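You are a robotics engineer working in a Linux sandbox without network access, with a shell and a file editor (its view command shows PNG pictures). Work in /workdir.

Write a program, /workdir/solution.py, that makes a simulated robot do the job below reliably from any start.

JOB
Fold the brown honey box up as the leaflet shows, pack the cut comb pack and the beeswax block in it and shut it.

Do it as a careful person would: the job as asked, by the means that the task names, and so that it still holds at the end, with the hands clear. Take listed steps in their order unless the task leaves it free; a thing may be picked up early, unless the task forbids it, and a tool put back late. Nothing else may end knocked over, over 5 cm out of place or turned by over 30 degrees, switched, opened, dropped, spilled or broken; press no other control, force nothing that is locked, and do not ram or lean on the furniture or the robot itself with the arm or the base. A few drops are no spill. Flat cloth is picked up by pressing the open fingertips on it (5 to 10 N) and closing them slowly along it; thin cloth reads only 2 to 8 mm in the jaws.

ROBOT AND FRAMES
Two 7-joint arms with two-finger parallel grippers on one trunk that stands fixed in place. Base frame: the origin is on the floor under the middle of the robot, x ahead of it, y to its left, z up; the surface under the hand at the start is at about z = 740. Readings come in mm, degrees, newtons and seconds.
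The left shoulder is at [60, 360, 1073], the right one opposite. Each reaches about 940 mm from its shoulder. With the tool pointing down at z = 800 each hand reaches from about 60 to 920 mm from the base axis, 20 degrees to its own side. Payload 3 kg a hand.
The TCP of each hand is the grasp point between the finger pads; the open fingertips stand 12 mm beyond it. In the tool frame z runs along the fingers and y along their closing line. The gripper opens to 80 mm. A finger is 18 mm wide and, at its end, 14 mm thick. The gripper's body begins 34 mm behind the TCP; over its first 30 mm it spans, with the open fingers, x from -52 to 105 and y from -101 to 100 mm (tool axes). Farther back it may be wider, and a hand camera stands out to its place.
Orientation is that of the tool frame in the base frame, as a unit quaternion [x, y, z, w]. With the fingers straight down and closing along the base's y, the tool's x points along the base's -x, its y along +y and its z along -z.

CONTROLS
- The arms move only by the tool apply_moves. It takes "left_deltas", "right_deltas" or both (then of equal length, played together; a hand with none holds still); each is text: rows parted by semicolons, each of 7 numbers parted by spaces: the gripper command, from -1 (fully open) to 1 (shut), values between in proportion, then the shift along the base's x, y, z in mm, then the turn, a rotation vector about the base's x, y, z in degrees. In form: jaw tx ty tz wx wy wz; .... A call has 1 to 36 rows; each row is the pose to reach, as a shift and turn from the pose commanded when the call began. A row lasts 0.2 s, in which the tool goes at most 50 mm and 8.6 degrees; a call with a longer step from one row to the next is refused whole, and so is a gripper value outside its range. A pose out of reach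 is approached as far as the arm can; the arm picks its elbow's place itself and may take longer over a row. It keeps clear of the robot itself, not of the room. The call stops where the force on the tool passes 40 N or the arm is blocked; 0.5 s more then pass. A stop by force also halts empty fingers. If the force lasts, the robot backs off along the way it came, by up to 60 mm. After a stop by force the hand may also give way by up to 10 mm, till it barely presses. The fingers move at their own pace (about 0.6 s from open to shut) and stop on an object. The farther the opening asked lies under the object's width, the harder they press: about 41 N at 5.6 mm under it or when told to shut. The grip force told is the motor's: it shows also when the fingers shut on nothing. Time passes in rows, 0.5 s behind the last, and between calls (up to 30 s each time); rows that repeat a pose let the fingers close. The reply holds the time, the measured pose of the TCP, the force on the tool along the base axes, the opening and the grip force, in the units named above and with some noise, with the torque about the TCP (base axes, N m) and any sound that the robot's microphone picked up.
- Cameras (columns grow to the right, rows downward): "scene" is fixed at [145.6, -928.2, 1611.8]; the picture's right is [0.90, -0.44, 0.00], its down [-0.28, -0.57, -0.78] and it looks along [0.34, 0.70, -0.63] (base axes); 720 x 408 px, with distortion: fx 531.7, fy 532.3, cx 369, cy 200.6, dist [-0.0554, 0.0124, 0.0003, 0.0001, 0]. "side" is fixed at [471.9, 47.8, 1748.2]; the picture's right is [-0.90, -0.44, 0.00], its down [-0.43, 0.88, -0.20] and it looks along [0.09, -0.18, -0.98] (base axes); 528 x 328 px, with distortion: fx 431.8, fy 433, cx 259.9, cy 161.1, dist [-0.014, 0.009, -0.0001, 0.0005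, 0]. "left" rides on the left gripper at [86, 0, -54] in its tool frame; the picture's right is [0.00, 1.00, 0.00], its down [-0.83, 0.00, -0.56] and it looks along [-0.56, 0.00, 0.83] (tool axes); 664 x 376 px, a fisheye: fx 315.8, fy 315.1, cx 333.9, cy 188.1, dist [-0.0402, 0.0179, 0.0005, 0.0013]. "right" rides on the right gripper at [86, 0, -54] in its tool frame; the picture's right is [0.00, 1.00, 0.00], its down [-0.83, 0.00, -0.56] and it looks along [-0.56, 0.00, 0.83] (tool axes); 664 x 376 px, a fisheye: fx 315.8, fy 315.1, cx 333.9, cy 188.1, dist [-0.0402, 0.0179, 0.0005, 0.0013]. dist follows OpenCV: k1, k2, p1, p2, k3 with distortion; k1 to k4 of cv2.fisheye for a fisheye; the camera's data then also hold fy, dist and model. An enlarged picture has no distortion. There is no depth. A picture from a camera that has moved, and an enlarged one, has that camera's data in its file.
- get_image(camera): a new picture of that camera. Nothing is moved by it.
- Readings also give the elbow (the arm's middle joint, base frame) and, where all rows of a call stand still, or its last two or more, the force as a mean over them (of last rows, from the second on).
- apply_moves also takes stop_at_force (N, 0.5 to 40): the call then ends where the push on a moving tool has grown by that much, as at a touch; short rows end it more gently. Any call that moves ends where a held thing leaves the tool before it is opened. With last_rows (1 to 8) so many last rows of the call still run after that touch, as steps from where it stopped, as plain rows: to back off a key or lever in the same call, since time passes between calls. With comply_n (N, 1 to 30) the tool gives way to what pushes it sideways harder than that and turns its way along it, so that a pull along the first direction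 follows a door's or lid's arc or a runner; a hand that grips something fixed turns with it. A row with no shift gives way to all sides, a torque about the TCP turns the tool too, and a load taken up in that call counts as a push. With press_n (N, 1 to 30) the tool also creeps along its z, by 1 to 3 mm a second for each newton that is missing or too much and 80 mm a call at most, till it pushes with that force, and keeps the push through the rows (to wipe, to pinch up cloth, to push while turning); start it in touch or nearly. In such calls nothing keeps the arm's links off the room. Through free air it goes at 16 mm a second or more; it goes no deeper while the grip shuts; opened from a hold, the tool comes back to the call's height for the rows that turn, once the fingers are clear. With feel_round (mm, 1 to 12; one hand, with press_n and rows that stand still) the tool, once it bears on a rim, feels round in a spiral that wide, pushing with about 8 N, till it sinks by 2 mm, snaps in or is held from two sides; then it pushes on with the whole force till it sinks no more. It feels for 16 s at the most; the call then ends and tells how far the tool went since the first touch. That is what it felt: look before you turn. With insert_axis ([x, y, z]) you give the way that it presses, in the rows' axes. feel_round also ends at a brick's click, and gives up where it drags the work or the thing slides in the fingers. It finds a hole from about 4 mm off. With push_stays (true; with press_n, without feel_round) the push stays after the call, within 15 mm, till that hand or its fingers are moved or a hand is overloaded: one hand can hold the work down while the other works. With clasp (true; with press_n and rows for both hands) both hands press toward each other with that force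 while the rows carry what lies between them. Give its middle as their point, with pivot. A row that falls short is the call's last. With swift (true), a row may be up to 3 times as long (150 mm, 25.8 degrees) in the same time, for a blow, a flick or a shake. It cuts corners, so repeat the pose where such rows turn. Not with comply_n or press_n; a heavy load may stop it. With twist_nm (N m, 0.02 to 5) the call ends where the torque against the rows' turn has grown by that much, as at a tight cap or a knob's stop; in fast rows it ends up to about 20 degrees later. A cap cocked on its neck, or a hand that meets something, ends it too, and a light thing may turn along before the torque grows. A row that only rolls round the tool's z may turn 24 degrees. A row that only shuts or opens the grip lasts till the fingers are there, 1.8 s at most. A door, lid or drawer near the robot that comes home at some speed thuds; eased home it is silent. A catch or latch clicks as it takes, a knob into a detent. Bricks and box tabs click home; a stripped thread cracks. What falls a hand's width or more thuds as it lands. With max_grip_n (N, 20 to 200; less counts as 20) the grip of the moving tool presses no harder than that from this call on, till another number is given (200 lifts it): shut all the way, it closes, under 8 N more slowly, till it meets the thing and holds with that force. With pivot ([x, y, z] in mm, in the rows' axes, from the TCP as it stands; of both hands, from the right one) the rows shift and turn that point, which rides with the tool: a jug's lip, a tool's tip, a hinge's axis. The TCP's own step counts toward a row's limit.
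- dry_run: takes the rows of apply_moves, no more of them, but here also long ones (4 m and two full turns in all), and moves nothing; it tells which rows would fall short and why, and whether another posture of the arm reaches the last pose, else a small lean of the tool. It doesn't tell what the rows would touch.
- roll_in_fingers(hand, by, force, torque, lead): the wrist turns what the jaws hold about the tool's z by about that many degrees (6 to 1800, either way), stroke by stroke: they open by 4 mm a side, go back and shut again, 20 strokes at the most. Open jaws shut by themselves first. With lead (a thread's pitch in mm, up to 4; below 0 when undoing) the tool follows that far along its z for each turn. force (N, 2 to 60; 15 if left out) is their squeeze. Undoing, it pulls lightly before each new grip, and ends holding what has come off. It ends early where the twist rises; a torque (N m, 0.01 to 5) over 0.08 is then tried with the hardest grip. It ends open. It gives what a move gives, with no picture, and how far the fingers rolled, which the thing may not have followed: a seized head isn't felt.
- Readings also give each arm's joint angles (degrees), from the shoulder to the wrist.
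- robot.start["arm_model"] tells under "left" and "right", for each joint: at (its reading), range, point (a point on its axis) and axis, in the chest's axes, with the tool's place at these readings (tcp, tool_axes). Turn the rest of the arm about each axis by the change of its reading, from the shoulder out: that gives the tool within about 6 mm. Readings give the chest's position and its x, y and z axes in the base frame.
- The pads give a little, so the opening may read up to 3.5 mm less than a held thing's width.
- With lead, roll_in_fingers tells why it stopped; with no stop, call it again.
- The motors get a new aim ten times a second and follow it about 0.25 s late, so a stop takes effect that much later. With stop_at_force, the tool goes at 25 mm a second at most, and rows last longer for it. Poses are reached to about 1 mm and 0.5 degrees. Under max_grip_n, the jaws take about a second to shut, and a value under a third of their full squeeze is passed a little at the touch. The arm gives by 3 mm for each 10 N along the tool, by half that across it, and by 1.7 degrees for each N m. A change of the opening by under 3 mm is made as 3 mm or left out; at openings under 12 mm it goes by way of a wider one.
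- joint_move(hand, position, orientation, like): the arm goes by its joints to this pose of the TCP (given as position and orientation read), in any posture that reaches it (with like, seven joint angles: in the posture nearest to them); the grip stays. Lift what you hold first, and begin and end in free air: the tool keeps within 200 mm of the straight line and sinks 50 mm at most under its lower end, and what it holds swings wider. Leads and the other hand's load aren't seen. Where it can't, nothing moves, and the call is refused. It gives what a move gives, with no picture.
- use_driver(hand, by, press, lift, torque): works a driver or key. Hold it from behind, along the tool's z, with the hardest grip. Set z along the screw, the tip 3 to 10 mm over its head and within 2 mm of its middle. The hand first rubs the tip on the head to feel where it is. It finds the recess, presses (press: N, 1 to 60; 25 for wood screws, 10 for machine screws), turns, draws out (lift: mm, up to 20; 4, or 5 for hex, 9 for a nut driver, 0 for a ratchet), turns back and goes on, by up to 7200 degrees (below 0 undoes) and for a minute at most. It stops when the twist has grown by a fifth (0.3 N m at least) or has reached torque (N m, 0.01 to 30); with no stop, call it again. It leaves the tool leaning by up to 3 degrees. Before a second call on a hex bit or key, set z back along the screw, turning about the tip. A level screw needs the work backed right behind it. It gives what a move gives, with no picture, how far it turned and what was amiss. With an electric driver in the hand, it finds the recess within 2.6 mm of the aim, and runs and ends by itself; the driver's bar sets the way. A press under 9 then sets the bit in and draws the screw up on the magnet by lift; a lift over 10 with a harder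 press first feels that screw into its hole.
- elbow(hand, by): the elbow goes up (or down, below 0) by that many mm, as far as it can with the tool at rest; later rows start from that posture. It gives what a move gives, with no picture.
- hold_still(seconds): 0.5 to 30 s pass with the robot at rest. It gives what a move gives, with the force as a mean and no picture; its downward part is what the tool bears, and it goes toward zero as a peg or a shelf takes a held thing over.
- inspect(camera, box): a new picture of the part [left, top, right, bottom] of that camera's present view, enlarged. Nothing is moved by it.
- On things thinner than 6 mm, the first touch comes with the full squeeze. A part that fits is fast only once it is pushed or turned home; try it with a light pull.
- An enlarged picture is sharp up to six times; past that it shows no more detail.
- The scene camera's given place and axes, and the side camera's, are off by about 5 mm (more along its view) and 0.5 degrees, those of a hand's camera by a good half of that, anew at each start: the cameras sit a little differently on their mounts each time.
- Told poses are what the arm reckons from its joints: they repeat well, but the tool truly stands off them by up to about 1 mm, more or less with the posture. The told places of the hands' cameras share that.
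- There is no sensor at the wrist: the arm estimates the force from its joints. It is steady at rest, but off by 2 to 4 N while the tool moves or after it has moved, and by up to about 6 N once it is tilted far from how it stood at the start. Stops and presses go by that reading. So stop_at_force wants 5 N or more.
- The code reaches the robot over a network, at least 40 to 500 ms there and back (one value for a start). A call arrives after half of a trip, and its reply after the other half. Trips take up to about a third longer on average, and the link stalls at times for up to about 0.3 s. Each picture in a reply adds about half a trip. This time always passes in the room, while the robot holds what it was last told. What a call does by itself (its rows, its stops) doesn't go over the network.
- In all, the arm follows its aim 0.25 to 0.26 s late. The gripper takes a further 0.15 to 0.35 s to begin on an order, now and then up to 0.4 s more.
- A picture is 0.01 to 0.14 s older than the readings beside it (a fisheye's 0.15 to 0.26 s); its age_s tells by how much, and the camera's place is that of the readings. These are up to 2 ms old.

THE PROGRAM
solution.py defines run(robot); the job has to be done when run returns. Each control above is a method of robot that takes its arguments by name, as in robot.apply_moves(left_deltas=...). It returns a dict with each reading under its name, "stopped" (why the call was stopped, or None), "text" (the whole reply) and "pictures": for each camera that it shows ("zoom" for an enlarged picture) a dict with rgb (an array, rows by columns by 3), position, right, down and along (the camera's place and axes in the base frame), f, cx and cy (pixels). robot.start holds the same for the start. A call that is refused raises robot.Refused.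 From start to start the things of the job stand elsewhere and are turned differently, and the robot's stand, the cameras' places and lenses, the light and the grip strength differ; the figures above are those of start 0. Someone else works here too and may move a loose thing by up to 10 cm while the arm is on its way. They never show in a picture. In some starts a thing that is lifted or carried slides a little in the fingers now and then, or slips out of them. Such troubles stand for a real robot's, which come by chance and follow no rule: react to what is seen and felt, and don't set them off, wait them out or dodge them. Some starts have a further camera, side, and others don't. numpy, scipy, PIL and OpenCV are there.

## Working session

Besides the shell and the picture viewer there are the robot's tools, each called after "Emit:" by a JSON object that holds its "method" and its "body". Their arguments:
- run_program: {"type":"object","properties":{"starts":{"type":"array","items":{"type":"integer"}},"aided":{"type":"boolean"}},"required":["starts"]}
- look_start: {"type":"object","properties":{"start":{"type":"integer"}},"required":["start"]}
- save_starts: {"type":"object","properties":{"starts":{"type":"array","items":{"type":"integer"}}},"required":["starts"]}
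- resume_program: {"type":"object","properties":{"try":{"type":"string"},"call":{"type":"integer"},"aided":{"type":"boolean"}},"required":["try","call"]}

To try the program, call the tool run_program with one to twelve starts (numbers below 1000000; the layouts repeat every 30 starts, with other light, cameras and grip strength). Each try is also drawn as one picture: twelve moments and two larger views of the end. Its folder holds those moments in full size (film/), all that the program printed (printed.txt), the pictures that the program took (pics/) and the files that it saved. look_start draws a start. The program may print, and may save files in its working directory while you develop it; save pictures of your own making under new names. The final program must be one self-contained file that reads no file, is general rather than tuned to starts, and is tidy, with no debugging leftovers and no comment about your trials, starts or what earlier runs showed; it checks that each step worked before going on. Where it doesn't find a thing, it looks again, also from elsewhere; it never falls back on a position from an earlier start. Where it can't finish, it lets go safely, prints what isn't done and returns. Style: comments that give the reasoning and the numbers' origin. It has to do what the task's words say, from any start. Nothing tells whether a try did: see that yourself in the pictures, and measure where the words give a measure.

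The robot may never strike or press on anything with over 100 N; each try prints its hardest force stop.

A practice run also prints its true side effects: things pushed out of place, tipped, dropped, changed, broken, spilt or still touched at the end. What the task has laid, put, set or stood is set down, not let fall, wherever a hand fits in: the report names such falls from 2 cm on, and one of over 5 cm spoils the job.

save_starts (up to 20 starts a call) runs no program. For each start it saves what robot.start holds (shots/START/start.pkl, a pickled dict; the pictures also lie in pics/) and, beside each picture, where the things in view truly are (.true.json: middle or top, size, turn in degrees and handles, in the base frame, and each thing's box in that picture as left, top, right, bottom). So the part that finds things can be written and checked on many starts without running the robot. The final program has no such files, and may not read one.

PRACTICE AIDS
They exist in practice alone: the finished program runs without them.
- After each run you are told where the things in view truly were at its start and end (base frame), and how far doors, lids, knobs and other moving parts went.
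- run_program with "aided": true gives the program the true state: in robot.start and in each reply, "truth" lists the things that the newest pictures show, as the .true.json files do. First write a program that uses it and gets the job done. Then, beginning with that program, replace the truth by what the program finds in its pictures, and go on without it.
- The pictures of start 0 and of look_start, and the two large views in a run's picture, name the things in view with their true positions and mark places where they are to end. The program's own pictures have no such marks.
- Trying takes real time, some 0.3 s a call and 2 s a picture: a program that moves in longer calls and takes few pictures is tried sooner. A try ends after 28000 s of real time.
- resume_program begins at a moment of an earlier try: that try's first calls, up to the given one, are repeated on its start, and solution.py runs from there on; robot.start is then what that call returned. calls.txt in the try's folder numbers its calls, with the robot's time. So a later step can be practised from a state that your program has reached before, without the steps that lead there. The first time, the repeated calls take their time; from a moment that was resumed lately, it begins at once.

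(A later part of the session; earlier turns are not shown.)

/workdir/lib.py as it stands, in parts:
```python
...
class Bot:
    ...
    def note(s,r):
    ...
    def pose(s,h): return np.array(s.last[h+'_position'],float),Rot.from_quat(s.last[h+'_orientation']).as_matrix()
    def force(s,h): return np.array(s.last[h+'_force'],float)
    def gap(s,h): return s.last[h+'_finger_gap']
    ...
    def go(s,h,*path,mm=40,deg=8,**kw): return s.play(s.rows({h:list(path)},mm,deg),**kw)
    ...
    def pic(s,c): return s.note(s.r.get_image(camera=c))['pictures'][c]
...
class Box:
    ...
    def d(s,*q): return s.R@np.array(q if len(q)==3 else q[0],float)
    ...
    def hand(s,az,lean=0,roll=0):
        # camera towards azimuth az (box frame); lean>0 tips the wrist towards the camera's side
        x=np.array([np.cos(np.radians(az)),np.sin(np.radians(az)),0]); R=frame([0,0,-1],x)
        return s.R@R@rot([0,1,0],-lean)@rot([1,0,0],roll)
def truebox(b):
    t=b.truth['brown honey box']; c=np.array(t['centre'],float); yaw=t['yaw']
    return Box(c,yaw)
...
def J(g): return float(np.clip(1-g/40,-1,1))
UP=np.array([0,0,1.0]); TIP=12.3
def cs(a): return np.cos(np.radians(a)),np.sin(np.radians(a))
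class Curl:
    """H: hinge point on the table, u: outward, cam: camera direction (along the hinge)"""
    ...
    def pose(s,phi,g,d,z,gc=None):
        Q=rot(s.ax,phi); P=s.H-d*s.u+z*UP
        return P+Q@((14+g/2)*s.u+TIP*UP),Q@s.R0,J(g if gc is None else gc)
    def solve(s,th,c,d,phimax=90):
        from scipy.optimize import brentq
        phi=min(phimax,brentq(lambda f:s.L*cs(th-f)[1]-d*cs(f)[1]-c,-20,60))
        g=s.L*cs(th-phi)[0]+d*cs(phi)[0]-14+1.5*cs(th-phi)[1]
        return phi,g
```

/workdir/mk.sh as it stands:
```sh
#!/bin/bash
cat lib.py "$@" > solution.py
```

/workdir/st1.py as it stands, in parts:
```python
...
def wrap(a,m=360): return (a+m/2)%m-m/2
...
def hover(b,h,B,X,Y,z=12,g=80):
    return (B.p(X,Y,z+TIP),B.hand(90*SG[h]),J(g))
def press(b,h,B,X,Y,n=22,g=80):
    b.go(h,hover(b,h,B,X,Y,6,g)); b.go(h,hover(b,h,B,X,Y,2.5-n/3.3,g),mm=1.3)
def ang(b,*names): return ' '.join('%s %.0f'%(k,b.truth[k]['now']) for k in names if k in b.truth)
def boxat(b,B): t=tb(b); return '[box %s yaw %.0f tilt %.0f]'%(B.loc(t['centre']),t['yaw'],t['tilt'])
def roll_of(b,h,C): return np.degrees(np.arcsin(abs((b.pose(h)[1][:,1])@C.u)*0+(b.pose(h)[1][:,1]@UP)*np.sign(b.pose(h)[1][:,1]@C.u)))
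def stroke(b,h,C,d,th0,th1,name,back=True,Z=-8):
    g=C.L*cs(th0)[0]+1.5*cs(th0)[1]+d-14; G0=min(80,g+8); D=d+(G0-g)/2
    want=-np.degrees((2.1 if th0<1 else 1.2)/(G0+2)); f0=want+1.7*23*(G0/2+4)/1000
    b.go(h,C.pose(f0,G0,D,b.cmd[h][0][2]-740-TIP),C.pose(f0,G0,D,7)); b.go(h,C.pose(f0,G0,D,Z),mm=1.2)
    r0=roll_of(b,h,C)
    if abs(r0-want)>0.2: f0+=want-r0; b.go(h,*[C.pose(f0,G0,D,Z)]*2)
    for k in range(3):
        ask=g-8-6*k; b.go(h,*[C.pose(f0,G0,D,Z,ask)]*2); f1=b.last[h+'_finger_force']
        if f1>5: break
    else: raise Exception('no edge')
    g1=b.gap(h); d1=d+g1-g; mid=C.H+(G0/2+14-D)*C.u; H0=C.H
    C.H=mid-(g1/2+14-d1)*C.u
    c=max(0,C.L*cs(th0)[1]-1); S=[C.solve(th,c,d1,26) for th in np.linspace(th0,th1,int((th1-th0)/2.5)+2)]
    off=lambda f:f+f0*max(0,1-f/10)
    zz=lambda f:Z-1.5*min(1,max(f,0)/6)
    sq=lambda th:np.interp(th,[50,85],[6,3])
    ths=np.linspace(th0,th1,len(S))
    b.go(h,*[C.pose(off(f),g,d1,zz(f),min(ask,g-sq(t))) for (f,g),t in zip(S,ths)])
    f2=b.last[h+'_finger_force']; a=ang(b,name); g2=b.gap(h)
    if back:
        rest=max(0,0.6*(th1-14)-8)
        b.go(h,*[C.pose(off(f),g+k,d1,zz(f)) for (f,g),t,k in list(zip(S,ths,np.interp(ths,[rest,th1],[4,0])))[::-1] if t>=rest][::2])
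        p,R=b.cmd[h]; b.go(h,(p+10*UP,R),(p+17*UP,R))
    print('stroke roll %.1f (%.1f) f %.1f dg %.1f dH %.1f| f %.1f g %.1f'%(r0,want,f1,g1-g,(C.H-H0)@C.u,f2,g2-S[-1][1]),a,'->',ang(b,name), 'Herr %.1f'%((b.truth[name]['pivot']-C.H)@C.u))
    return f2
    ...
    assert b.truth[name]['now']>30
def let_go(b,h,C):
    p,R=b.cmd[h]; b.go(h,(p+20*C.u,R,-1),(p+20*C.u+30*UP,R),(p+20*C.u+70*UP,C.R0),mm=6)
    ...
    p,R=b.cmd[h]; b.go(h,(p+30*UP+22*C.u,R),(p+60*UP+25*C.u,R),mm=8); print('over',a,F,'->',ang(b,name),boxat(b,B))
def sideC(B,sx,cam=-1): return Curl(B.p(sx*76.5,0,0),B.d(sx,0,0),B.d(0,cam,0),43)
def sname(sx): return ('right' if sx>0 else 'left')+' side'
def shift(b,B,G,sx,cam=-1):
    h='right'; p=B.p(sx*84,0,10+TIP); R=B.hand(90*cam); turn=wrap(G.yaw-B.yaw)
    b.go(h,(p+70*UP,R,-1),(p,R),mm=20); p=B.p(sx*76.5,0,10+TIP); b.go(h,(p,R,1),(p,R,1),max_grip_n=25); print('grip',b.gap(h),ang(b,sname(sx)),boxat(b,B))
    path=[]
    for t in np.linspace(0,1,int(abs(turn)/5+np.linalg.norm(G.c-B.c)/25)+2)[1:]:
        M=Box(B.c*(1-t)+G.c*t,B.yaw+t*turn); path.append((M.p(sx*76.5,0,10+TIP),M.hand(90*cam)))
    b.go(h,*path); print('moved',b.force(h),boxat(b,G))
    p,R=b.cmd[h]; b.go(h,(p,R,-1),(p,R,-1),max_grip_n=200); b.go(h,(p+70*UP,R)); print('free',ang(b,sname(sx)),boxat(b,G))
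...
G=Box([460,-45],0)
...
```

```bash
cd /workdir; python3 - <<'E'
s=open('st1.py').read()
i=s.index('def stroke'); j=s.index('def let_go')
s=s[:i]+'''def bite(b,h,C,d,th0,Z=-8):
    """returns jaw ask, true d and roll"""
    g=C.L*cs(th0)[0]+1.5*cs(th0)[1]+d-14; G0=min(80,g+8); D=d+(G0-g)/2
    f0=-np.degrees(1.45/G0) if th0<1 else -0.5
    b.go(h,C.pose(f0,G0,D,b.cmd[h][0][2]-740-TIP),C.pose(f0,G0,D,7)); b.go(h,C.pose(f0,G0,D,0.3),mm=1.2)
    b.go(h,C.pose(f0,G0,D,0.3,g-3)); b.go(h,C.pose(f0,G0,D,Z,g-3),mm=2)
    for k in range(4):
        ask=g-7-3.5*k; b.go(h,C.pose(f0,G0,D,Z,ask)); f1=b.last[h+'_finger_force']
        if f1>7: break
    else: raise Exception('no edge')
    g1=b.gap(h); d1=d+g1-g; mid=C.H+(G0/2+14-D)*C.u; C.H=mid-(g1/2+14-d1)*C.u
    print('bite f %.0f dg %.1f k%d'%(f1,g1-g,k),end=' ')
    return ask,d1,f0,g1
def sink(f,Z=-8): return Z-1.5*min(1,max(f,0)/6)
def stroke1(b,h,C,d,name,top=17):
    ask,d1,f0,g1=bite(b,h,C,d,0)
    b.go(h,*[C.pose(f,g1,d1,sink(f),ask) for f in np.linspace(f0,top,13)[1:]])
    f2=b.last[h+'_finger_force']; a=ang(b,name)
    b.go(h,*[C.pose(f,g1,d1,sink(f),ask) for f in np.linspace(top,5,5)[1:]],C.pose(5,g1,d1,-2,ask),C.pose(5,g1,d1,7,ask))
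    print('s1 f %.0f'%f2,a,'->',ang(b,name),'Herr %.1f'%((b.truth[name]['pivot']-C.H)@C.u))
    return f2>1.5
def stroke2(b,h,C,d,th0,th1,name,back=True):
    ask,d1,f0,g1=bite(b,h,C,d,th0)
    c=max(0,C.L*cs(th0)[1]-1); ths=np.linspace(th0,th1,int((th1-th0)/2.5)+2); S=[C.solve(th,c,d1,26) for th in ths]
    sq=lambda th:np.interp(th,[50,85],[6,3])
    b.go(h,*[C.pose(f,g,d1,sink(f),min(ask,g-sq(t))) for (f,g),t in zip(S,ths)])
    f2=b.last[h+'_finger_force']; a=ang(b,name); g2=b.gap(h)
    if back:
        rest=max(0,0.6*(th1-14)-8)
        b.go(h,*[C.pose(f,g+k,d1,sink(f)) for (f,g),t,k in list(zip(S,ths,np.interp(ths,[rest,th1],[4,0])))[::-1] if t>=rest][::2])
        p,R=b.cmd[h]; b.go(h,(p+10*UP,R),(p+17*UP,R))
    print('s2 f %.1f g %.1f'%(f2,g2-S[-1][1]),a,'->',ang(b,name), 'Herr %.1f'%((b.truth[name]['pivot']-C.H)@C.u))
    return f2
def curl_up(b,h,C,d,name,top=88,d0=28):
    b.go(h,C.pose(0,70,d0,60))
    for k in range(3):
        if stroke1(b,h,C,d0,name): break
    stroke2(b,h,C,d,8,top,name)
    assert b.truth[name]['now']>30
'''+s[j:]
open('st1.py','w').write(s)
E
./mk.sh st1.py exp/e11.py
```

```text
(no output)
```

Emit:
{"method": "resume_program", "body": {"try": "017_start5", "call": 19, "aided": true}}

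```text
start 5: the program ran to its end; ended at 281 s after 84 calls; force stops 5, the hardest at 43 N; side effects: none; picture: runs/020_start5/film.png
truly, at the start (base frame, mm): brown honey box middle [481.0, -61.0, 741.0], turned -90.0 degrees; cut comb pack middle [527.0, 220.0, 750.0], turned -14.0 degrees; brown honey box inside top [483.0, -61.0, 743.0], turned -90.0 degrees; beeswax block middle [529.0, -324.0, 748.0], turned 92.0 degrees; brown honey box left lid wing middle [645.0, 28.0, 741.0], turned to 0.0 degrees (shut 90.0, open 0.0); brown honey box left back ear middle [563.0, 38.0, 741.0], turned to 0.0 degrees (shut 90.0, open 0.0); brown honey box left side middle [481.0, 37.0, 741.0], turned to 0.0 degrees (shut 90.0, open 0.0); brown honey box right back ear middle [565.0, -158.0, 741.0], turned to 0.0 degrees (shut 90.0, open 0.0); brown honey box lid middle [643.0, -60.0, 741.0], turned to -0.0 degrees (shut 90.0, open 0.0); brown honey box back wall middle [565.0, -60.0, 741.0], turned to -0.0 degrees (shut 90.0, open 0.0); brown honey box right side middle [482.0, -159.0, 741.0], turned to 0.0 degrees (shut 90.0, open 0.0); brown honey box lid flap middle [716.0, -59.0, 741.0], turned to 0.0 degrees (shut 90.0, open 0.0); brown honey box right lid wing middle [646.0, -148.0, 741.0], turned to 0.0 degrees (shut 90.0, open 0.0); leaflet middle [885.0, -42.0, 873.0], turned -87.0 degrees; brown honey box left front ear middle [395.0, 36.0, 741.0], turned to -0.0 degrees (shut 90.0, open 0.0); brown honey box right front ear middle [397.0, -160.0, 741.0], turned to -0.0 degrees (shut 90.0, open 0.0)
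truly, at the end (base frame, mm): brown honey box middle [499.0, -5.0, 742.0], turned 6.0 degrees; cut comb pack middle [420.0, 449.0, 750.0], turned -90.0 degrees; brown honey box inside top [498.0, -3.0, 743.0], turned 6.0 degrees; beeswax block middle [420.0, -449.0, 748.0], turned 90.0 degrees; brown honey box lid flap middle [473.0, 228.0, 742.0], turned to 0.3 degrees (shut 90.0, open 0.0); brown honey box lid middle [481.0, 155.0, 742.0], turned to 0.1 degrees (shut 90.0, open 0.0); brown honey box left lid wing middle [393.0, 148.0, 742.0], turned to 1.5 degrees (shut 90.0, open 0.0); brown honey box right lid wing middle [568.0, 167.0, 742.0], turned to 0.6 degrees (shut 90.0, open 0.0); brown honey box inner wall middle [513.0, -137.0, 743.0], turned to 1.0 degrees (shut 90.0, open 0.0); brown honey box left front ear middle [417.0, -100.0, 756.0], turned to -0.2 degrees (shut 90.0, open 0.0); brown honey box wall top middle [511.0, -113.0, 742.0], turned to 0.9 degrees (shut 90.0, open 0.0); brown honey box left back ear middle [398.0, 67.0, 757.0], turned to 0.5 degrees (shut 90.0, open 0.0); brown honey box back wall middle [489.0, 78.0, 742.0], turned to -0.1 degrees (shut 90.0, open 0.0); brown honey box front wall middle [508.0, -88.0, 742.0], turned to 0.5 degrees (shut 90.0, open 0.0); brown honey box right back ear middle [569.0, 86.0, 763.0], turned to -1.0 degrees (shut 90.0, open 0.0); brown honey box right front ear middle [561.0, -68.0, 766.0], turned to 64.6 degrees (shut 90.0, open 0.0)
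truly, parts that move: brown honey box left lid wing turns from 90 (shut) to 0 (open) degrees: 0 at the start, 0 to 1.6 on the way, 1.5 at the end; brown honey box left back ear turns from 90 (shut) to 0 (open) degrees: 0 at the start, 0 to 0.6 on the way, 0.5 at the end; brown honey box left side turns from 90 (shut) to 0 (open) degrees: 0 at the start, 0 to 125.5 on the way, 43.9 at the end; brown honey box right back ear turns from 90 (shut) to 0 (open) degrees: 0 at the start, -9.3 to 0.1 on the way, -1 at the end; brown honey box lid turns from 90 (shut) to 0 (open) degrees: -0 at the start, -0.1 to 1.6 on the way, 0.1 at the end; brown honey box back wall turns from 90 (shut) to 0 (open) degrees: -0 at the start, -0.2 to 2 on the way, -0.1 at the end; brown honey box right side turns from 90 (shut) to 0 (open) degrees: 0 at the start, 0 to 140.7 on the way, 81.8 at the end; brown honey box lid flap turns from 90 (shut) to 0 (open) degrees: 0 at the start, 0 to 0.4 on the way, 0.3 at the end
bite f 8 dg -2.7 k0 s1 f 5 right side 25 -> right side 9 Herr -2.2
bite f 9 dg -2.8 k0   STOP row 34 (right hand)
s2 f 0.2 g -3.4 right side 33 -> right side 33 Herr -27.8
grip 18.5 right side 41 [box [-25.    2.6   1. ] yaw -92 tilt 0]
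moved [ 1.1 -4.9 13.4] [box [-21.   1.   1.] yaw -2 tilt 0]
free right side 33 [box [-21.   2.   2.] yaw -1 tilt 0]
over right side 138 [ 6.6 -0.2  5.7] -> right side 82 [box [-1. -1.  2.] yaw -2 tilt 0]
bite f 13 dg -1.0 k0 s1 f 9 left side 24 -> left side 8 Herr -2.9
bite f 13 dg -1.4 k0   STOP row 27 (right hand)
  STOP row 3 (right hand):
s2 f 0.0 g 20.6 left side 33 -> left side 31 Herr -24.2
over left side 125 [-3.7  0.   2.8] -> left side 72 [box [12.9  3.2  2. ] yaw 2 tilt 0]
  STOP row 22 (left hand):
ear right front ear 85 ('right front ear 74 right side 80', 13.9, 0.0) -> right front ear 65 right side 80 [box [-20.2  50.7   2. ] yaw 1 tilt 0]
ear left front ear 1 ('left front ear 1 left side 72', 13.8, 0.1) -> left front ear -0 left side 72 [box [-14.9  60.6   1. ] yaw 0 tilt 0]
ear right back ear -1 ('right back ear -1 right side 82', 14.1, 0.1) -> right back ear -1 right side 82 [box [-68.4  48.4   1. ] yaw -4 tilt 0]
  STOP row 11 (left hand):
ear left back ear 0 ('left back ear 0 left side 26', 14.4, 0.6) -> left back ear 0 left side 44 [box [24.2 33.2  2. ] yaw 6 tilt 0]
```

```bash
cd /workdir; cut -c1-190 runs/020_start5/log.txt | sed -n '8,32p;44,62p'
```

```text
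  52.3 stroke1:170 box 482 -58 742 y-90 t0 R(119.9 -0.9 12.4)(69.8 -0.7 7.9) g50.3 f0.1 F(-1 -0 -2) e1 rs=9
  53.3 bite:156 box 482 -58 742 y-90 t0 R(124.8 -1.1 6.8)(44.8 -0.9 7.2) g80.0 f0.1 F(0 -1 -1) e1 
  55.1 bite:156 box 482 -58 741 y-90 t0 R(124.6 -0.7 1.7)(45.0 -0.9 2.9) g79.6 f0.0 F(2 -0 2) e3 
  56.4 bite:157 box 482 -58 741 y-90 t0 R(119.0 -0.3 2.1)(48.7 -0.5 2.9) g70.3 f1.5 F(0 0 4) e3 rs=8
  58.0 bite:157 box 483 -58 741 y-90 t0 R(118.9 -1.0 0.4)(48.7 -1.4 2.5) g70.2 f1.2 F(4 -6 21) e10 rs=7
  63.6 bite:159 box 483 -58 741 y-90 t0 R(118.6 -0.8 0.4)(48.6 -1.1 2.5) g70.0 f8.7 F(4 -5 21) e10 rs=8
  86.2 stroke2:177 box 485 -36 741 y-91 t0 R(110.8 0.2 26.2)(73.5 -0.4 8.7) g41.2 f0.2 F(2 1 1) e12 rs=33 STOP stopped in row 34 (right hand): the force on the tool passed its limit at 40 N 
  89.1 stroke2:181 box 486 -31 741 y-91 t0 R(140.9 -0.0 21.7)(75.8 -1.0 4.1) g67.4 f0.1 F(5 -2 22) e9 
  90.1 stroke2:182 box 484 -31 742 y-91 t0 R(142.8 0.1 30.5)(76.0 -0.9 10.2) g69.8 f0.1 F(-1 -1 -2) e1 
  91.3 run:232 box 484 -31 742 y-91 t0 R(145.7 -0.8 80.7)(65.9 -1.7 80.3) g79.8 f0.0 F(1 -1 -2) e0 
  93.2 shift:208 box 484 -31 742 y-91 t0 R(123.9 0.2 9.8)(44.1 0.5 9.4) g79.8 f0.1 F(0 -1 -0) e1 
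  94.7 shift:208 box 487 -6 741 y-92 t0 R(109.4 1.0 14.8)(90.9 0.9 15.0) g18.5 f22.1 F(1 -2 8) e5 rs=41
  99.4 shift:212 box 439 -44 741 y-2 t0 R(107.7 2.1 16.7)(91.1 1.7 16.7) g16.6 f21.8 F(1 -5 13) e7 rs=45 fw=1
 102.1 shift:213 box 439 -43 742 y-1 t0 R(139.9 0.6 20.8)(59.9 0.1 21.8) g80.0 f0.0 F(-0 1 -1) e12 rs=33
 103.3 shift:213 box 439 -43 742 y-1 t0 R(137.5 0.1 80.0)(57.5 -1.2 79.4) g80.0 f0.0 F(-1 -1 -1) e0 
 105.5 run:235 box 439 -43 742 y-1 t0 L(-40.3 140.1 59.6)(39.7 139.9 59.4) g80.0 f0.0 F(-0 -0 1) e1 
 106.5 press:148 box 439 -43 742 y-1 t0 L(-40.1 139.4 7.0)(39.9 139.3 7.0) g80.0 f0.0 F(0 -1 2) e1 
 108.8 press:148 box 439 -43 741 y-1 t0 L(-40.2 139.9 2.9)(39.8 139.8 2.9) g80.0 f0.2 F(-4 3 21) e7 
 110.4 overbend:199 box 439 -43 741 y-1 t0 R(123.9 0.4 11.8)(43.9 0.4 11.4) g80.0 f0.0 F(-0 -0 -1) e1 
 112.5 overbend:200 box 439 -44 741 y-1 t0 R(79.1 -0.2 27.4)(-0.9 0.0 26.8) g80.0 f0.1 F(4 1 -2) e1 rs=88
 116.3 overbend:202 box 438 -44 741 y-2 t0 R(53.5 1.9 23.1)(-26.5 0.8 21.5) g80.0 f0.1 F(7 0 6) e4 rfe=-3 rs=138 rbe=-3 fw=0 lbe=1
 124.4 overbend:203 box 438 -44 742 y-2 t0 R(75.1 1.9 78.5)(-4.9 0.7 78.1) g80.0 f0.0 F(0 -1 -4) e1 rfe=-1 rs=82 rbe=-1
 125.2 run:237 box 438 -44 742 y-2 t0 L(-41.1 140.9 9.6)(38.9 142.1 9.6) g80.0 f0.0 F(0 -0 0) e1 
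 126.6 curl_up:186 box 438 -44 742 y-2 t0 R(-63.3 -0.7 59.6)(-133.3 -0.4 59.2) g70.0 f0.1 F(1 -1 -3) e1 
 127.9 bite:156 box 438 -44 742 y-2 t0 R(-58.5 -0.9 6.1)(-123.5 -0.6 4.5) g65.0 f0.0 F(-0 -0 -2) e1 
 175.6 stroke2:177 box 464 -42 741 y-1 t0 R(-66.7 -0.4 8.3)(-126.8 1.1 36.5) g66.4 f0.0 F(-1 1 7) e17 ls=33 STOP stopped in row 27 (right hand): the force on the tool passed its limit at 43 
 177.1 stroke2:181 box 464 -42 741 y-1 t0 R(-74.2 -0.4 9.5)(-111.9 0.2 26.8) g41.5 f0.0 F(1 -0 -0) e20 ls=31 STOP stopped in row 3 (right hand): the force on the tool passed its limit at 43 
 178.7 stroke2:182 box 463 -42 742 y-1 t0 R(-61.5 -1.1 20.4)(-125.1 -0.1 50.8) g70.4 f0.1 F(0 1 -1) e1 
 180.1 run:238 box 463 -42 742 y-1 t0 R(-48.4 -1.2 93.9)(-128.4 -0.1 94.9) g80.0 f0.2 F(-0 0 -1) e2 rs=81
 180.9 press:148 box 463 -42 742 y-1 t0 L(-39.9 139.8 6.6)(40.1 139.5 6.4) g80.0 f0.0 F(-0 -1 1) e1 
 183.2 press:148 box 464 -42 741 y-1 t0 L(-41.5 140.2 2.9)(38.5 140.0 2.7) g80.0 f0.2 F(-4 3 20) e7 
 184.8 overbend:199 box 464 -42 741 y-1 t0 R(-47.2 -0.2 11.1)(-127.2 -0.5 12.1) g80.0 f0.0 F(1 0 -0) e2 
 186.9 overbend:200 box 476 -39 741 y2 t0 R(-17.2 -3.1 30.2)(-97.1 -0.1 32.7) g80.0 f0.6 F(-13 -6 12) e7 ls=64
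 190.7 overbend:202 box 476 -39 741 y2 t0 R(15.2 -4.0 19.9)(-64.7 -0.0 21.3) g80.0 f0.1 F(-4 0 3) e3 ls=125
 198.8 overbend:203 box 476 -39 742 y2 t0 R(-8.9 -2.8 78.7)(-88.8 1.2 79.7) g80.0 f0.1 F(-1 0 -4) e1 ls=72
 201.7 ear:220 box 475 -39 742 y2 t0 R(151.8 -92.8 14.2)(107.8 -92.8 14.6) g44.0 f0.0 F(-2 -0 -1) e1 
 206.5 ear:221 box 454 -13 742 y-3 t0 R(110.0 -67.0 15.5)(66.2 -71.0 16.1) g44.0 f0.0 F(-0 -0 -2) e20 rfe=85 rs=83 wt=1 iw=1 rlw=1 llw=1 STOP stopped in row 22 (left hand): the force on the 
 209.4 ear:222 box 458 7 742 y2 t0 R(96.4 -77.0 14.1)(82.5 -77.0 14.1) g13.9 f0.0 F(-0 -2 -2) e3 rfe=74 rs=80
 216.6 ear:224 box 454 11 742 y1 t0 R(102.4 -79.2 70.1)(52.6 -80.2 70.1) g49.8 f0.0 F(1 -1 -3) e2 rfe=65
 219.5 ear:220 box 455 10 741 y1 t0 R(-85.4 -145.1 13.9)(-129.2 -145.9 13.9) g43.8 f0.0 F(-1 -0 -2) e2 
 224.5 ear:221 box 459 21 741 y0 t0 R(-19.7 -93.3 13.6)(-63.5 -95.0 13.6) g43.8 f0.2 F(2 -2 -2) e2 lfe=1
 227.3 ear:222 box 459 21 741 y0 t0 R(-45.7 -92.6 13.9)(-59.5 -93.1 13.9) g13.8 f0.1 F(2 0 -0) e3 lbe=0
 234.8 ear:224 box 459 21 741 y0 t0 R(-11.3 -91.3 69.7)(-61.1 -93.2 69.7) g49.9 f0.1 F(-2 0 -4) e2 lfe=0
 235.8 run:242 box 459 21 741 y0 t0 L(-27.0 83.4 77.3)(53.0 86.2 77.3) g80.0 f0.1 F(1 -0 -0) e9 
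```

View /workdir/runs/020_start5/film.png

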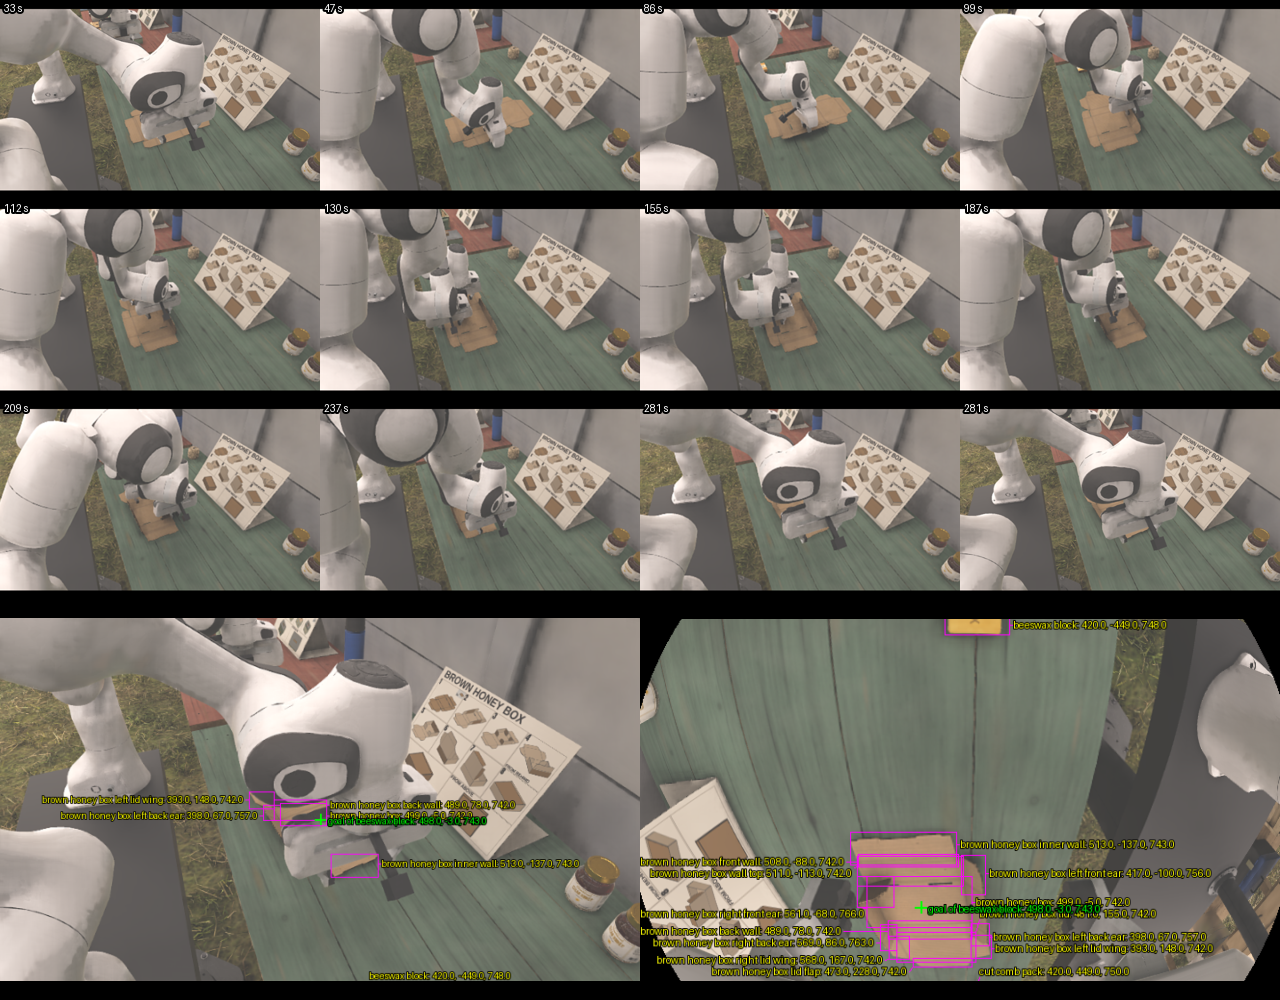

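```bash
cd /workdir; python3 - <<'E'
s=open('st1.py').read()
i=s.index('def stroke2'); j=s.index('def sideC')
s=s[:i]+'''def stroke2(b,h,C,d,th0,th1,name,back=True):
    ask,d1,f0,g1=bite(b,h,C,d,th0)
    c=max(0,C.L*cs(th0)[1]-1); ths=np.linspace(th0,th1,int((th1-th0)/3)+2); S=[C.solve(th,c,d1,27) for th in ths]
    sq=lambda th:np.interp(th,[50,85],[6,3])
    b.go(h,*[C.pose(f,g,d1,sink(f),min(ask,g-sq(t))) for (f,g),t in zip(S,ths)])
    f2=b.last[h+'_finger_force']; a=ang(b,name); g2=b.gap(h)
    if back:
        rest=max(0,0.6*(th1-14)-8)
        b.go(h,*[C.pose(f,g+k,d1,sink(f)) for (f,g),t,k in list(zip(S,ths,np.interp(ths,[rest,th1],[4,0])))[::-1] if t>=rest][::2])
        p,R=b.cmd[h]; b.go(h,(p+10*UP,R),(p+17*UP,R))
    print('s2 f %.1f g %.1f'%(f2,g2-S[-1][1]),a,'->',ang(b,name), 'Herr %.1f'%((b.truth[name]['pivot']-C.H)@C.u))
    return f2
def curl_up(b,h,C,d,name,top=100,d0=28):
    b.go(h,C.pose(0,70,d0,60))
    for k in range(3):
        if stroke1(b,h,C,d0,name): break
    stroke2(b,h,C,d,8,58,name)
    stroke2(b,h,C,d+2,25,top,name)
    b.go(h,(b.cmd[h][0]+50*UP,C.R0))
    assert b.truth[name]['now']>30
def overbend(b,h,C,name,B,over=142,wait=5,r=35,g=80):
    def P(th,dz=0):
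        c_,s_=cs(th); tip=C.H+(r*c_+1.5*s_)*C.u+(1.5+r*s_-1.5*c_+dz)*UP
        return (tip-g/2*C.u+TIP*UP,C.R0,J(g))
    Q=lambda x,z:(C.H+(x-g/2)*C.u+(z+TIP)*UP,C.R0,J(g))
    b.go(h,Q(45,70),Q(45,20),mm=20)
    b.go(h,Q(28,20),Q(15,29),Q(2,r),mm=5)
    b.go(h,*[P(th) for th in np.linspace(92,over,16)],deg=4); a=ang(b,name); F=b.force(h); b.note(b.r.hold_still(seconds=wait))
    b.go(h,*[P(th) for th in np.linspace(over,92,6)],Q(20,r),Q(20,70),mm=8); print('over',a,F,'->',ang(b,name),boxat(b,B))
'''+s[j:]
s=s.replace("def sideC(B,sx,cam=-1): return Curl(B.p(sx*76.5,0,0)","def sideC(B,sx,cam=-1,Y=0): return Curl(B.p(sx*76.5,Y,0)")
open('st1.py','w').write(s)
E
cat > exp/e11.py <<'E'
def run(robot):
    b=Bot(robot); b.pic('side'); B=truebox(b); C=sideC(B,1); curl_up(b,'right',C,44,'right side')
    shift(b,truebox(b),G,1)
    B=truebox(b); assert abs(B.yaw)<15
    C=sideC(truebox(b),-1); curl_up(b,'right',C,44,'left side')
    B=truebox(b); b.go('left',hover(b,'left',B,0,130,60));  press(b,'left',B,0,130,28)
    for sx in (-1,1): overbend(b,'right',sideC(B,sx,Y=22),sname(sx),B)
    b.go('left',hover(b,'left',B,0,130,60)); b.pic('side')
E
./mk.sh st1.py exp/e11.py
```

```text
(no output)
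```

Emit:
{"method": "resume_program", "body": {"try": "017_start5", "call": 19, "aided": true}}

```text
start 5: the program crashed; ended at 80 s after 25 calls; force stops 0; side effects: honey box is still touched; honey box right side is still touched; picture: runs/021_start5/film.png
truly, at the start (base frame, mm): brown honey box middle [481.0, -61.0, 741.0], turned -90.0 degrees; cut comb pack middle [527.0, 220.0, 750.0], turned -14.0 degrees; brown honey box inside top [483.0, -61.0, 743.0], turned -90.0 degrees; beeswax block middle [529.0, -324.0, 748.0], turned 92.0 degrees; brown honey box left lid wing middle [645.0, 28.0, 741.0], turned to 0.0 degrees (shut 90.0, open 0.0); brown honey box left back ear middle [563.0, 38.0, 741.0], turned to 0.0 degrees (shut 90.0, open 0.0); brown honey box left side middle [481.0, 37.0, 741.0], turned to 0.0 degrees (shut 90.0, open 0.0); brown honey box right back ear middle [565.0, -158.0, 741.0], turned to 0.0 degrees (shut 90.0, open 0.0); brown honey box lid middle [643.0, -60.0, 741.0], turned to -0.0 degrees (shut 90.0, open 0.0); brown honey box back wall middle [565.0, -60.0, 741.0], turned to -0.0 degrees (shut 90.0, open 0.0); brown honey box right side middle [482.0, -159.0, 741.0], turned to 0.0 degrees (shut 90.0, open 0.0); brown honey box lid flap middle [716.0, -59.0, 741.0], turned to 0.0 degrees (shut 90.0, open 0.0); brown honey box right lid wing middle [646.0, -148.0, 741.0], turned to 0.0 degrees (shut 90.0, open 0.0); leaflet middle [885.0, -42.0, 873.0], turned -87.0 degrees; brown honey box left front ear middle [395.0, 36.0, 741.0], turned to -0.0 degrees (shut 90.0, open 0.0); brown honey box right front ear middle [397.0, -160.0, 741.0], turned to -0.0 degrees (shut 90.0, open 0.0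)
truly, at the end (base frame, mm): brown honey box middle [484.0, -52.0, 741.0], turned -90.0 degrees; cut comb pack middle [420.0, 449.0, 750.0], turned -90.0 degrees; brown honey box inside top [485.0, -52.0, 743.0], turned -90.0 degrees; beeswax block middle [420.0, -449.0, 748.0], turned 90.0 degrees; brown honey box right side middle [484.0, -148.0, 752.0], turned to 29.2 degrees (shut 90.0, open 0.0); brown honey box right back ear middle [567.0, -147.0, 752.0], turned to 0.1 degrees (shut 90.0, open 0.0); brown honey box right front ear middle [399.0, -148.0, 752.0], turned to 0.0 degrees (shut 90.0, open 0.0); brown honey box front wall middle [400.0, -52.0, 742.0], turned to 0.1 degrees (shut 90.0, open 0.0); brown honey box back wall middle [567.0, -52.0, 741.0], turned to 0.1 degrees (shut 90.0, open 0.0); brown honey box wall top middle [376.0, -52.0, 742.0], turned to 0.0 degrees (shut 90.0, open 0.0); brown honey box inner wall middle [351.0, -52.0, 742.0], turned to 0.0 degrees (shut 90.0, open 0.0); brown honey box right lid wing middle [648.0, -140.0, 742.0], turned to 0.0 degrees (shut 90.0, open 0.0); brown honey box left side middle [484.0, 46.0, 742.0], turned to 0.1 degrees (shut 90.0, open 0.0); brown honey box lid middle [645.0, -52.0, 742.0], turned to -0.0 degrees (shut 90.0, open 0.0); brown honey box left back ear middle [566.0, 46.0, 742.0], turned to 0.1 degrees (shut 90.0, open 0.0); brown honey box left front ear middle [398.0, 46.0, 742.0], turned to 0.1 degrees (shut 90.0, open 0.0)
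truly, parts that move: brown honey box left lid wing turns from 90 (shut) to 0 (open) degrees: 0 at the start, 0 to 0 on the way, 0 at the end; brown honey box left back ear turns from 90 (shut) to 0 (open) degrees: 0 at the start, 0 to 0.1 on the way, 0.1 at the end; brown honey box left side turns from 90 (shut) to 0 (open) degrees: 0 at the start, 0 to 0.1 on the way, 0.1 at the end; brown honey box right back ear turns from 90 (shut) to 0 (open) degrees: 0 at the start, 0 to 0.1 on the way, 0.1 at the end; brown honey box lid turns from 90 (shut) to 0 (open) degrees: -0 at the start, -0.1 to -0 on the way, -0 at the end; brown honey box back wall turns from 90 (shut) to 0 (open) degrees: -0 at the start, -0 to 0.2 on the way, 0.1 at the end; brown honey box right side turns from 90 (shut) to 0 (open) degrees: 0 at the start, 0 to 57 on the way, 29.2 at the end; brown honey box lid flap turns from 90 (shut) to 0 (open) degrees: 0 at the start, 0 to 0 on the way, 0 at the end
bite f 8 dg -3.4 k0 s1 f 5 right side 24 -> right side 8 Herr -1.8
bite f 11 dg -1.8 k0 s2 f 6.4 g -2.5 right side 57 -> right side 26 Herr -9.9
Traceback (most recent call last):
  File "solution.py", line 230, in run
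    b=Bot(robot); b.pic('side'); B=truebox(b); C=sideC(B,1); curl_up(b,'right',C,44,'right side')
                                                             ~~~~~~~^^^^^^^^^^^^^^^^^^^^^^^^^^^^^
  File "solution.py", line 190, in curl_up
    stroke2(b,h,C,d+2,25,top,name)
    ~~~~~~~^^^^^^^^^^^^^^^^^^^^^^^
  File "solution.py", line 174, in stroke2
    ask,d1,f0,g1=bite(b,h,C,d,th0)
                 ~~~~^^^^^^^^^^^^^
  File "solution.py", line 161, in bite
    else: raise Exception('no edge')
          ^^^^^^^^^^^^^^^^^^^^^^^^^^
Exception: no edge
```

```bash
cd /workdir; cut -c1-150 runs/021_start5/log.txt | sed -n '3,40p'
```

```text
  39.2 bite:156 box 481 -61 741 y-90 t0 R(123.7 0.3 1.1)(59.1 0.3 2.7) g64.7 f0.1 F(0 -2 5) e3 
  40.2 bite:157 box 482 -59 741 y-90 t0 R(119.3 -0.9 1.0)(65.5 -1.0 2.8) g53.9 f0.3 F(-1 -2 5) e3 rs=1
  41.9 bite:157 box 482 -59 741 y-90 t0 R(119.3 -0.9 0.4)(65.4 -1.0 2.4) g53.9 f0.4 F(1 -8 26) e10 rs=0
  43.2 bite:159 box 482 -59 741 y-90 t0 R(119.0 -0.7 0.4)(65.5 -1.0 2.4) g53.6 f8.3 F(1 -8 25) e10 
  46.3 stroke1:168 box 482 -59 741 y-90 t0 R(115.5 -0.2 18.2)(65.4 -0.4 4.4) g51.9 f4.9 F(7 -7 20) e9 rs=24
  48.1 stroke1:170 box 482 -58 741 y-90 t0 R(119.3 -0.8 13.1)(69.8 -0.5 8.6) g49.7 f0.1 F(-1 -1 -4) e1 rs=8
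  49.2 bite:156 box 482 -58 741 y-90 t0 R(124.7 -1.4 6.9)(44.9 -1.1 7.3) g79.8 f0.1 F(0 0 -1) e1 
  51.0 bite:156 box 482 -58 741 y-90 t0 R(124.1 -1.4 1.9)(45.0 -1.2 2.9) g79.2 f0.0 F(1 0 4) e3 
  52.2 bite:157 box 482 -59 741 y-90 t0 R(118.3 -0.8 1.7)(47.0 -1.0 2.9) g71.3 f2.3 F(-1 -1 2) e3 rs=9
  53.9 bite:157 box 482 -59 741 y-90 t0 R(118.6 -0.6 0.4)(47.3 -0.7 2.6) g71.3 f2.4 F(3 -7 20) e10 rs=7
  59.5 bite:159 box 482 -59 741 y-90 t0 R(118.2 -0.5 0.4)(47.2 -0.6 2.6) g71.0 f10.6 F(3 -8 23) e10 
  64.4 stroke2:177 box 483 -58 741 y-89 t0 R(102.4 -2.4 31.4)(49.0 -1.4 7.0) g58.7 f6.4 F(10 -4 26) e10 rs=57
  67.6 stroke2:181 box 484 -48 741 y-90 t0 R(129.1 -0.3 10.7)(57.1 -0.7 3.0) g72.5 f0.0 F(3 -2 22) e10 rs=26
  68.6 stroke2:182 box 483 -48 741 y-90 t0 R(131.6 -2.3 19.6)(58.6 -2.6 9.4) g73.7 f0.1 F(0 -2 -4) e1 
  69.9 bite:156 box 483 -48 741 y-90 t0 R(131.7 -2.6 6.0)(51.9 -2.4 6.8) g79.8 f0.1 F(1 1 -1) e1 
  71.7 bite:156 box 483 -48 741 y-90 t0 R(130.7 -1.9 1.6)(51.3 -1.7 2.8) g79.4 f0.1 F(2 -2 4) e2 
  72.9 bite:157 box 483 -51 741 y-90 t0 R(121.5 -1.4 1.9)(53.0 -1.4 2.9) g68.5 f0.0 F(-0 -1 4) e3 
  74.6 bite:157 box 483 -50 741 y-90 t0 R(121.8 -0.9 0.4)(54.0 -1.3 2.4) g67.8 f0.0 F(2 -6 22) e10 
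  75.9 bite:159 box 483 -51 741 y-90 t0 R(118.3 -0.6 0.4)(53.3 -0.9 2.4) g65.0 f0.7 F(0 -6 22) e10 
  77.2 bite:159 box 483 -51 741 y-90 t0 R(115.6 -0.5 0.5)(53.8 -1.0 2.5) g61.8 f1.9 F(-2 -6 21) e10 
  78.5 bite:159 box 483 -52 741 y-90 t0 R(112.6 -0.4 0.7)(53.6 -0.8 2.6) g59.1 f3.0 F(-5 -4 21) e11 rs=27
  79.5 bite:159 box 484 -52 741 y-90 t0 R(110.2 -1.3 0.6)(54.4 -1.5 2.4) g55.9 f4.3 F(-6 -3 20) e11 rs=29
```

```bash
cd /workdir; python3 - <<'E'
s=open('st1.py').read()
i=s.index('def stroke2'); j=s.index('def overbend')
s=s[:i]+'''def stroke2(b,h,C,d,th0,th1,name,feel=True,phi=28):
    if feel: ask,d1,f0,g1=bite(b,h,C,d,th0); lead=[]
    else:
        d1=d; ask=80; g=C.solve(th0,min(17,C.L*cs(th0)[1]-1),d,phi)[1]
        b.go(h,C.pose(0,80,d,b.cmd[h][0][2]-740-TIP),C.pose(0,80,d,7)); b.go(h,C.pose(0,80,d,-8),mm=1.2)
        lead=[C.pose(0,x,d,-8) for x in np.arange(79,g,-1.5)]
    c=min(17,C.L*cs(th0)[1]-1); ths=np.linspace(th0,th1,int((th1-th0)/3)+2); S=[C.solve(th,c,d1,phi) for th in ths]
    sq=lambda th:np.interp(th,[50,85],[6,3]) if feel else 2
    b.go(h,*lead,*[C.pose(f,g,d1,sink(f),min(ask,g-sq(t))) for (f,g),t in zip(S,ths)])
    f2=b.last[h+'_finger_force']; a=ang(b,name); g2=b.gap(h); e='%.1f'%((b.truth[name]['pivot']-C.H)@C.u)
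    rest=max(0,0.6*(th1-14)-3)
    R=[(f,g) for (f,g),t in zip(S,ths) if t>=rest][::-1]
    b.go(h,*[C.pose(f,g+min(k+1,4),d1,sink(f),R[min(k+3,len(R)-1)][1]+min(k+1,4)) for k,(f,g) in enumerate(R)])
    p,R=b.cmd[h]; b.go(h,(p+10*UP,R),(p+17*UP,R))
    print('s2 f %.1f g %.1f'%(f2,g2-S[-1][1]),a,'->',ang(b,name), 'Herr',e,'%.1f'%((b.truth[name]['pivot']-C.H)@C.u))
    return f2
def curl_up(b,h,C,d,name,top=100,d0=28):
    b.go(h,C.pose(0,70,d0,60))
    for k in range(3):
        if stroke1(b,h,C,d0,name): break
    stroke2(b,h,C,d,8,62,name); C.H=C.H-3*C.u
    stroke2(b,h,C,d+2,28,top,name,False,25)
    b.go(h,(b.cmd[h][0]+50*UP,C.R0))
    assert b.truth[name]['now']>30
'''+s[j:]
open('st1.py','w').write(s)
E
./mk.sh st1.py exp/e11.py
```

```text
(no output)
```

Emit:
{"method": "resume_program", "body": {"try": "017_start5", "call": 19, "aided": true}}

```text
start 5: the program crashed; ended at 171 s after 50 calls; force stops 2, the hardest at 40 N; side effects: none; picture: runs/022_start5/film.png
truly, at the start (base frame, mm): brown honey box middle [481.0, -61.0, 741.0], turned -90.0 degrees; cut comb pack middle [527.0, 220.0, 750.0], turned -14.0 degrees; brown honey box inside top [483.0, -61.0, 743.0], turned -90.0 degrees; beeswax block middle [529.0, -324.0, 748.0], turned 92.0 degrees; brown honey box left lid wing middle [645.0, 28.0, 741.0], turned to 0.0 degrees (shut 90.0, open 0.0); brown honey box left back ear middle [563.0, 38.0, 741.0], turned to 0.0 degrees (shut 90.0, open 0.0); brown honey box left side middle [481.0, 37.0, 741.0], turned to 0.0 degrees (shut 90.0, open 0.0); brown honey box right back ear middle [565.0, -158.0, 741.0], turned to 0.0 degrees (shut 90.0, open 0.0); brown honey box lid middle [643.0, -60.0, 741.0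], turned to -0.0 degrees (shut 90.0, open 0.0); brown honey box back wall middle [565.0, -60.0, 741.0], turned to -0.0 degrees (shut 90.0, open 0.0); brown honey box right side middle [482.0, -159.0, 741.0], turned to 0.0 degrees (shut 90.0, open 0.0); brown honey box lid flap middle [716.0, -59.0, 741.0], turned to 0.0 degrees (shut 90.0, open 0.0); brown honey box right lid wing middle [646.0, -148.0, 741.0], turned to 0.0 degrees (shut 90.0, open 0.0); leaflet middle [885.0, -42.0, 873.0], turned -87.0 degrees; brown honey box left front ear middle [395.0, 36.0, 741.0], turned to -0.0 degrees (shut 90.0, open 0.0); brown honey box right front ear middle [397.0, -160.0, 741.0], turned to -0.0 degrees (shut 90.0, open 0.0)
truly, at the end (base frame, mm): brown honey box middle [479.0, -41.0, 741.0], turned 0.0 degrees; cut comb pack middle [420.0, 449.0, 750.0], turned -90.0 degrees; brown honey box inside top [479.0, -39.0, 743.0], turned 0.0 degrees; beeswax block middle [420.0, -449.0, 748.0], turned 90.0 degrees; brown honey box left side middle [383.0, -41.0, 752.0], turned to 28.6 degrees (shut 90.0, open 0.0); brown honey box left front ear middle [383.0, -127.0, 752.0], turned to 0.3 degrees (shut 90.0, open 0.0); brown honey box left back ear middle [383.0, 41.0, 752.0], turned to 0.3 degrees (shut 90.0, open 0.0); brown honey box front wall middle [479.0, -124.0, 742.0], turned to 0.8 degrees (shut 90.0, open 0.0); brown honey box back wall middle [478.0, 42.0, 742.0], turned to 0.1 degrees (shut 90.0, open 0.0); brown honey box wall top middle [479.0, -149.0, 742.0], turned to -0.1 degrees (shut 90.0, open 0.0); brown honey box inner wall middle [479.0, -174.0, 742.0], turned to -0.0 degrees (shut 90.0, open 0.0); brown honey box left lid wing middle [391.0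, 123.0, 742.0], turned to 0.1 degrees (shut 90.0, open 0.0); brown honey box right side middle [571.0, -41.0, 756.0], turned to 43.6 degrees (shut 90.0, open 0.0); brown honey box lid middle [478.0, 120.0, 742.0], turned to -0.1 degrees (shut 90.0, open 0.0); brown honey box right front ear middle [571.0, -126.0, 756.0], turned to 0.1 degrees (shut 90.0, open 0.0); brown honey box right back ear middle [570.0, 42.0, 756.0], turned to 0.0 degrees (shut 90.0, open 0.0)
truly, parts that move: brown honey box left lid wing turns from 90 (shut) to 0 (open) degrees: 0 at the start, 0 to 0.1 on the way, 0.1 at the end; brown honey box left back ear turns from 90 (shut) to 0 (open) degrees: 0 at the start, 0 to 0.3 on the way, 0.3 at the end; brown honey box left side turns from 90 (shut) to 0 (open) degrees: 0 at the start, 0 to 60.4 on the way, 28.6 at the end; brown honey box right back ear turns from 90 (shut) to 0 (open) degrees: 0 at the start, 0 to 0.1 on the way, 0 at the end; brown honey box lid turns from 90 (shut) to 0 (open) degrees: -0 at the start, -0.2 to -0 on the way, -0.1 at the end; brown honey box back wall turns from 90 (shut) to 0 (open) degrees: -0 at the start, -0 to 0.2 on the way, 0.1 at the end; brown honey box right side turns from 90 (shut) to 0 (open) degrees: 0 at the start, 0 to 75 on the way, 43.6 at the end; brown honey box lid flap turns from 90 (shut) to 0 (open) degrees: 0 at the start, 0 to 0 on the way, 0 at the end
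bite f 8 dg -3.0 k0 s1 f 5 right side 24 -> right side 8 Herr -2.0
bite f 8 dg -3.4 k0 s2 f 5.8 g -2.1 right side 62 -> right side 29 Herr -1.3 -8.3
  STOP row 27 (right hand)
s2 f 0.6 g 8.4 right side 75 -> right side 38 Herr -7.3 -14.3
grip 16.1 right side 52 [box [-22.   1.   1.] yaw -91 tilt 0]
moved [ 0.9 -5.2 16.9] [box [-15.   0.   1.] yaw -1 tilt 0]
free right side 44 [box [-11.   0.   2.] yaw -2 tilt 0]
bite f 13 dg -1.0 k0 s1 f 9 left side 24 -> left side 8 Herr -3.9
bite f 11 dg -2.5 k0 s2 f 8.0 g -1.6 left side 60 -> left side 28 Herr -1.6 -10.7
  STOP row 4 (right hand):
s2 f 0.1 g 34.6 left side 28 -> left side 29 Herr -7.7 -24.6
Traceback (most recent call last):
  File "solution.py", line 237, in run
    C=sideC(truebox(b),-1); curl_up(b,'right',C,44,'left side')
                            ~~~~~~~^^^^^^^^^^^^^^^^^^^^^^^^^^^^
  File "solution.py", line 196, in curl_up
    assert b.truth[name]['now']>30
           ^^^^^^^^^^^^^^^^^^^^^^^
AssertionError
```

```bash
cd /workdir; python3 - <<'E'
s=open('st1.py').read()
i=s.index('def stroke2'); j=s.index('def overbend')
s=s[:i]+'''def stroke2(b,h,C,d,th0,th1,name,phi=31):
    ask,d1,f0,g1=bite(b,h,C,d,th0)
    c=C.L*cs(th0)[1]-1; ths=np.linspace(th0,th1,int((th1-th0)/3)+2); S=[C.solve(th,c,d1,phi) for th in ths]
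    b.go(h,*[C.pose(f,g,d1,sink(f)+np.interp(t,[30,60],[0,2.5]),min(ask,g-5.5)) for (f,g),t in zip(S,ths)])
    f2=b.last[h+'_finger_force']; a=ang(b,name); g2=b.gap(h); e='%.1f'%((b.truth[name]['pivot']-C.H)@C.u)
    b.note(b.r.hold_still(seconds=3))
    p,R=b.cmd[h]; b.go(h,(p+10*UP,R),(p+20*UP,R),mm=3)
    print('s2 f %.1f g %.1f'%(f2,g2-S[-1][1]),a,'->',ang(b,name), 'Herr',e,'%.1f'%((b.truth[name]['pivot']-C.H)@C.u))
    return f2
def clamp(b,h,C,name):
    P=lambda z,j=-1:(C.H+2*C.u+(z+TIP)*UP,C.R0,j)
    b.go(h,(b.cmd[h][0]+5*UP+10*C.u,b.cmd[h][1],-1),P(30),P(9),deg=6); b.go(h,P(3.8),mm=1.5)
    b.go(h,P(3.8,1),P(3.8,1),max_grip_n=20); print('clamp %.1f'%b.gap(h),ang(b,name),b.force(h))
    assert b.gap(h)<6
def curl_up(b,h,C,d,name,d0=28):
    b.go(h,C.pose(0,70,d0,60))
    for k in range(3):
        if stroke1(b,h,C,d0,name): break
    stroke2(b,h,C,d,8,68,name); clamp(b,h,C,name)
'''+s[j:]
i=s.index('def shift'); j=s.index('def ear')
s=s[:i]+'''def shift(b,B,G,sx,cam=-1,Y=0):
    h='right'; turn=wrap(G.yaw-B.yaw); p=b.cmd[h][0]; B=Box(p-B.d(sx*76.5,Y,0),B.yaw)
    path=[]
    for t in np.linspace(0,1,int(abs(turn)/5+np.linalg.norm(G.c-B.c)/25)+2)[1:]:
        M=Box(B.c*(1-t)+G.c*t,B.yaw+t*turn); path.append((M.p(sx*76.5,Y,4.5+TIP),M.hand(90*cam)))
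    b.go(h,*path); print('moved',b.force(h),boxat(b,G))
'''+s[j:]
s=s.replace("    b.go(h,Q(45,70),Q(45,20),mm=20)\n    b.go(h,Q(28,20),Q(15,29),Q(2,r),mm=5)\n",
"    p,R=b.cmd[h]; b.go(h,(p,R,-1),max_grip_n=200); b.go(h,Q(40,12),Q(28,20),Q(15,29),Q(2,r),mm=5)\n")
open('st1.py','w').write(s)
E
cat > exp/e11.py <<'E'
def run(robot):
    b=Bot(robot); b.pic('side')
    for sx in (1,-1):
        B=truebox(b); C=sideC(B,sx); curl_up(b,'right',C,44,sname(sx))
        shift(b,B,G,sx)
        B=truebox(b); assert abs(B.yaw)<15
        b.go('left',hover(b,'left',B,0,130,40));  press(b,'left',B,0,130,28)
        overbend(b,'right',sideC(B,sx,Y=0),sname(sx),B)
        b.go('left',hover(b,'left',B,0,130,40)); b.pic('side')
E
./mk.sh st1.py exp/e11.py
```

```text
(no output)
```

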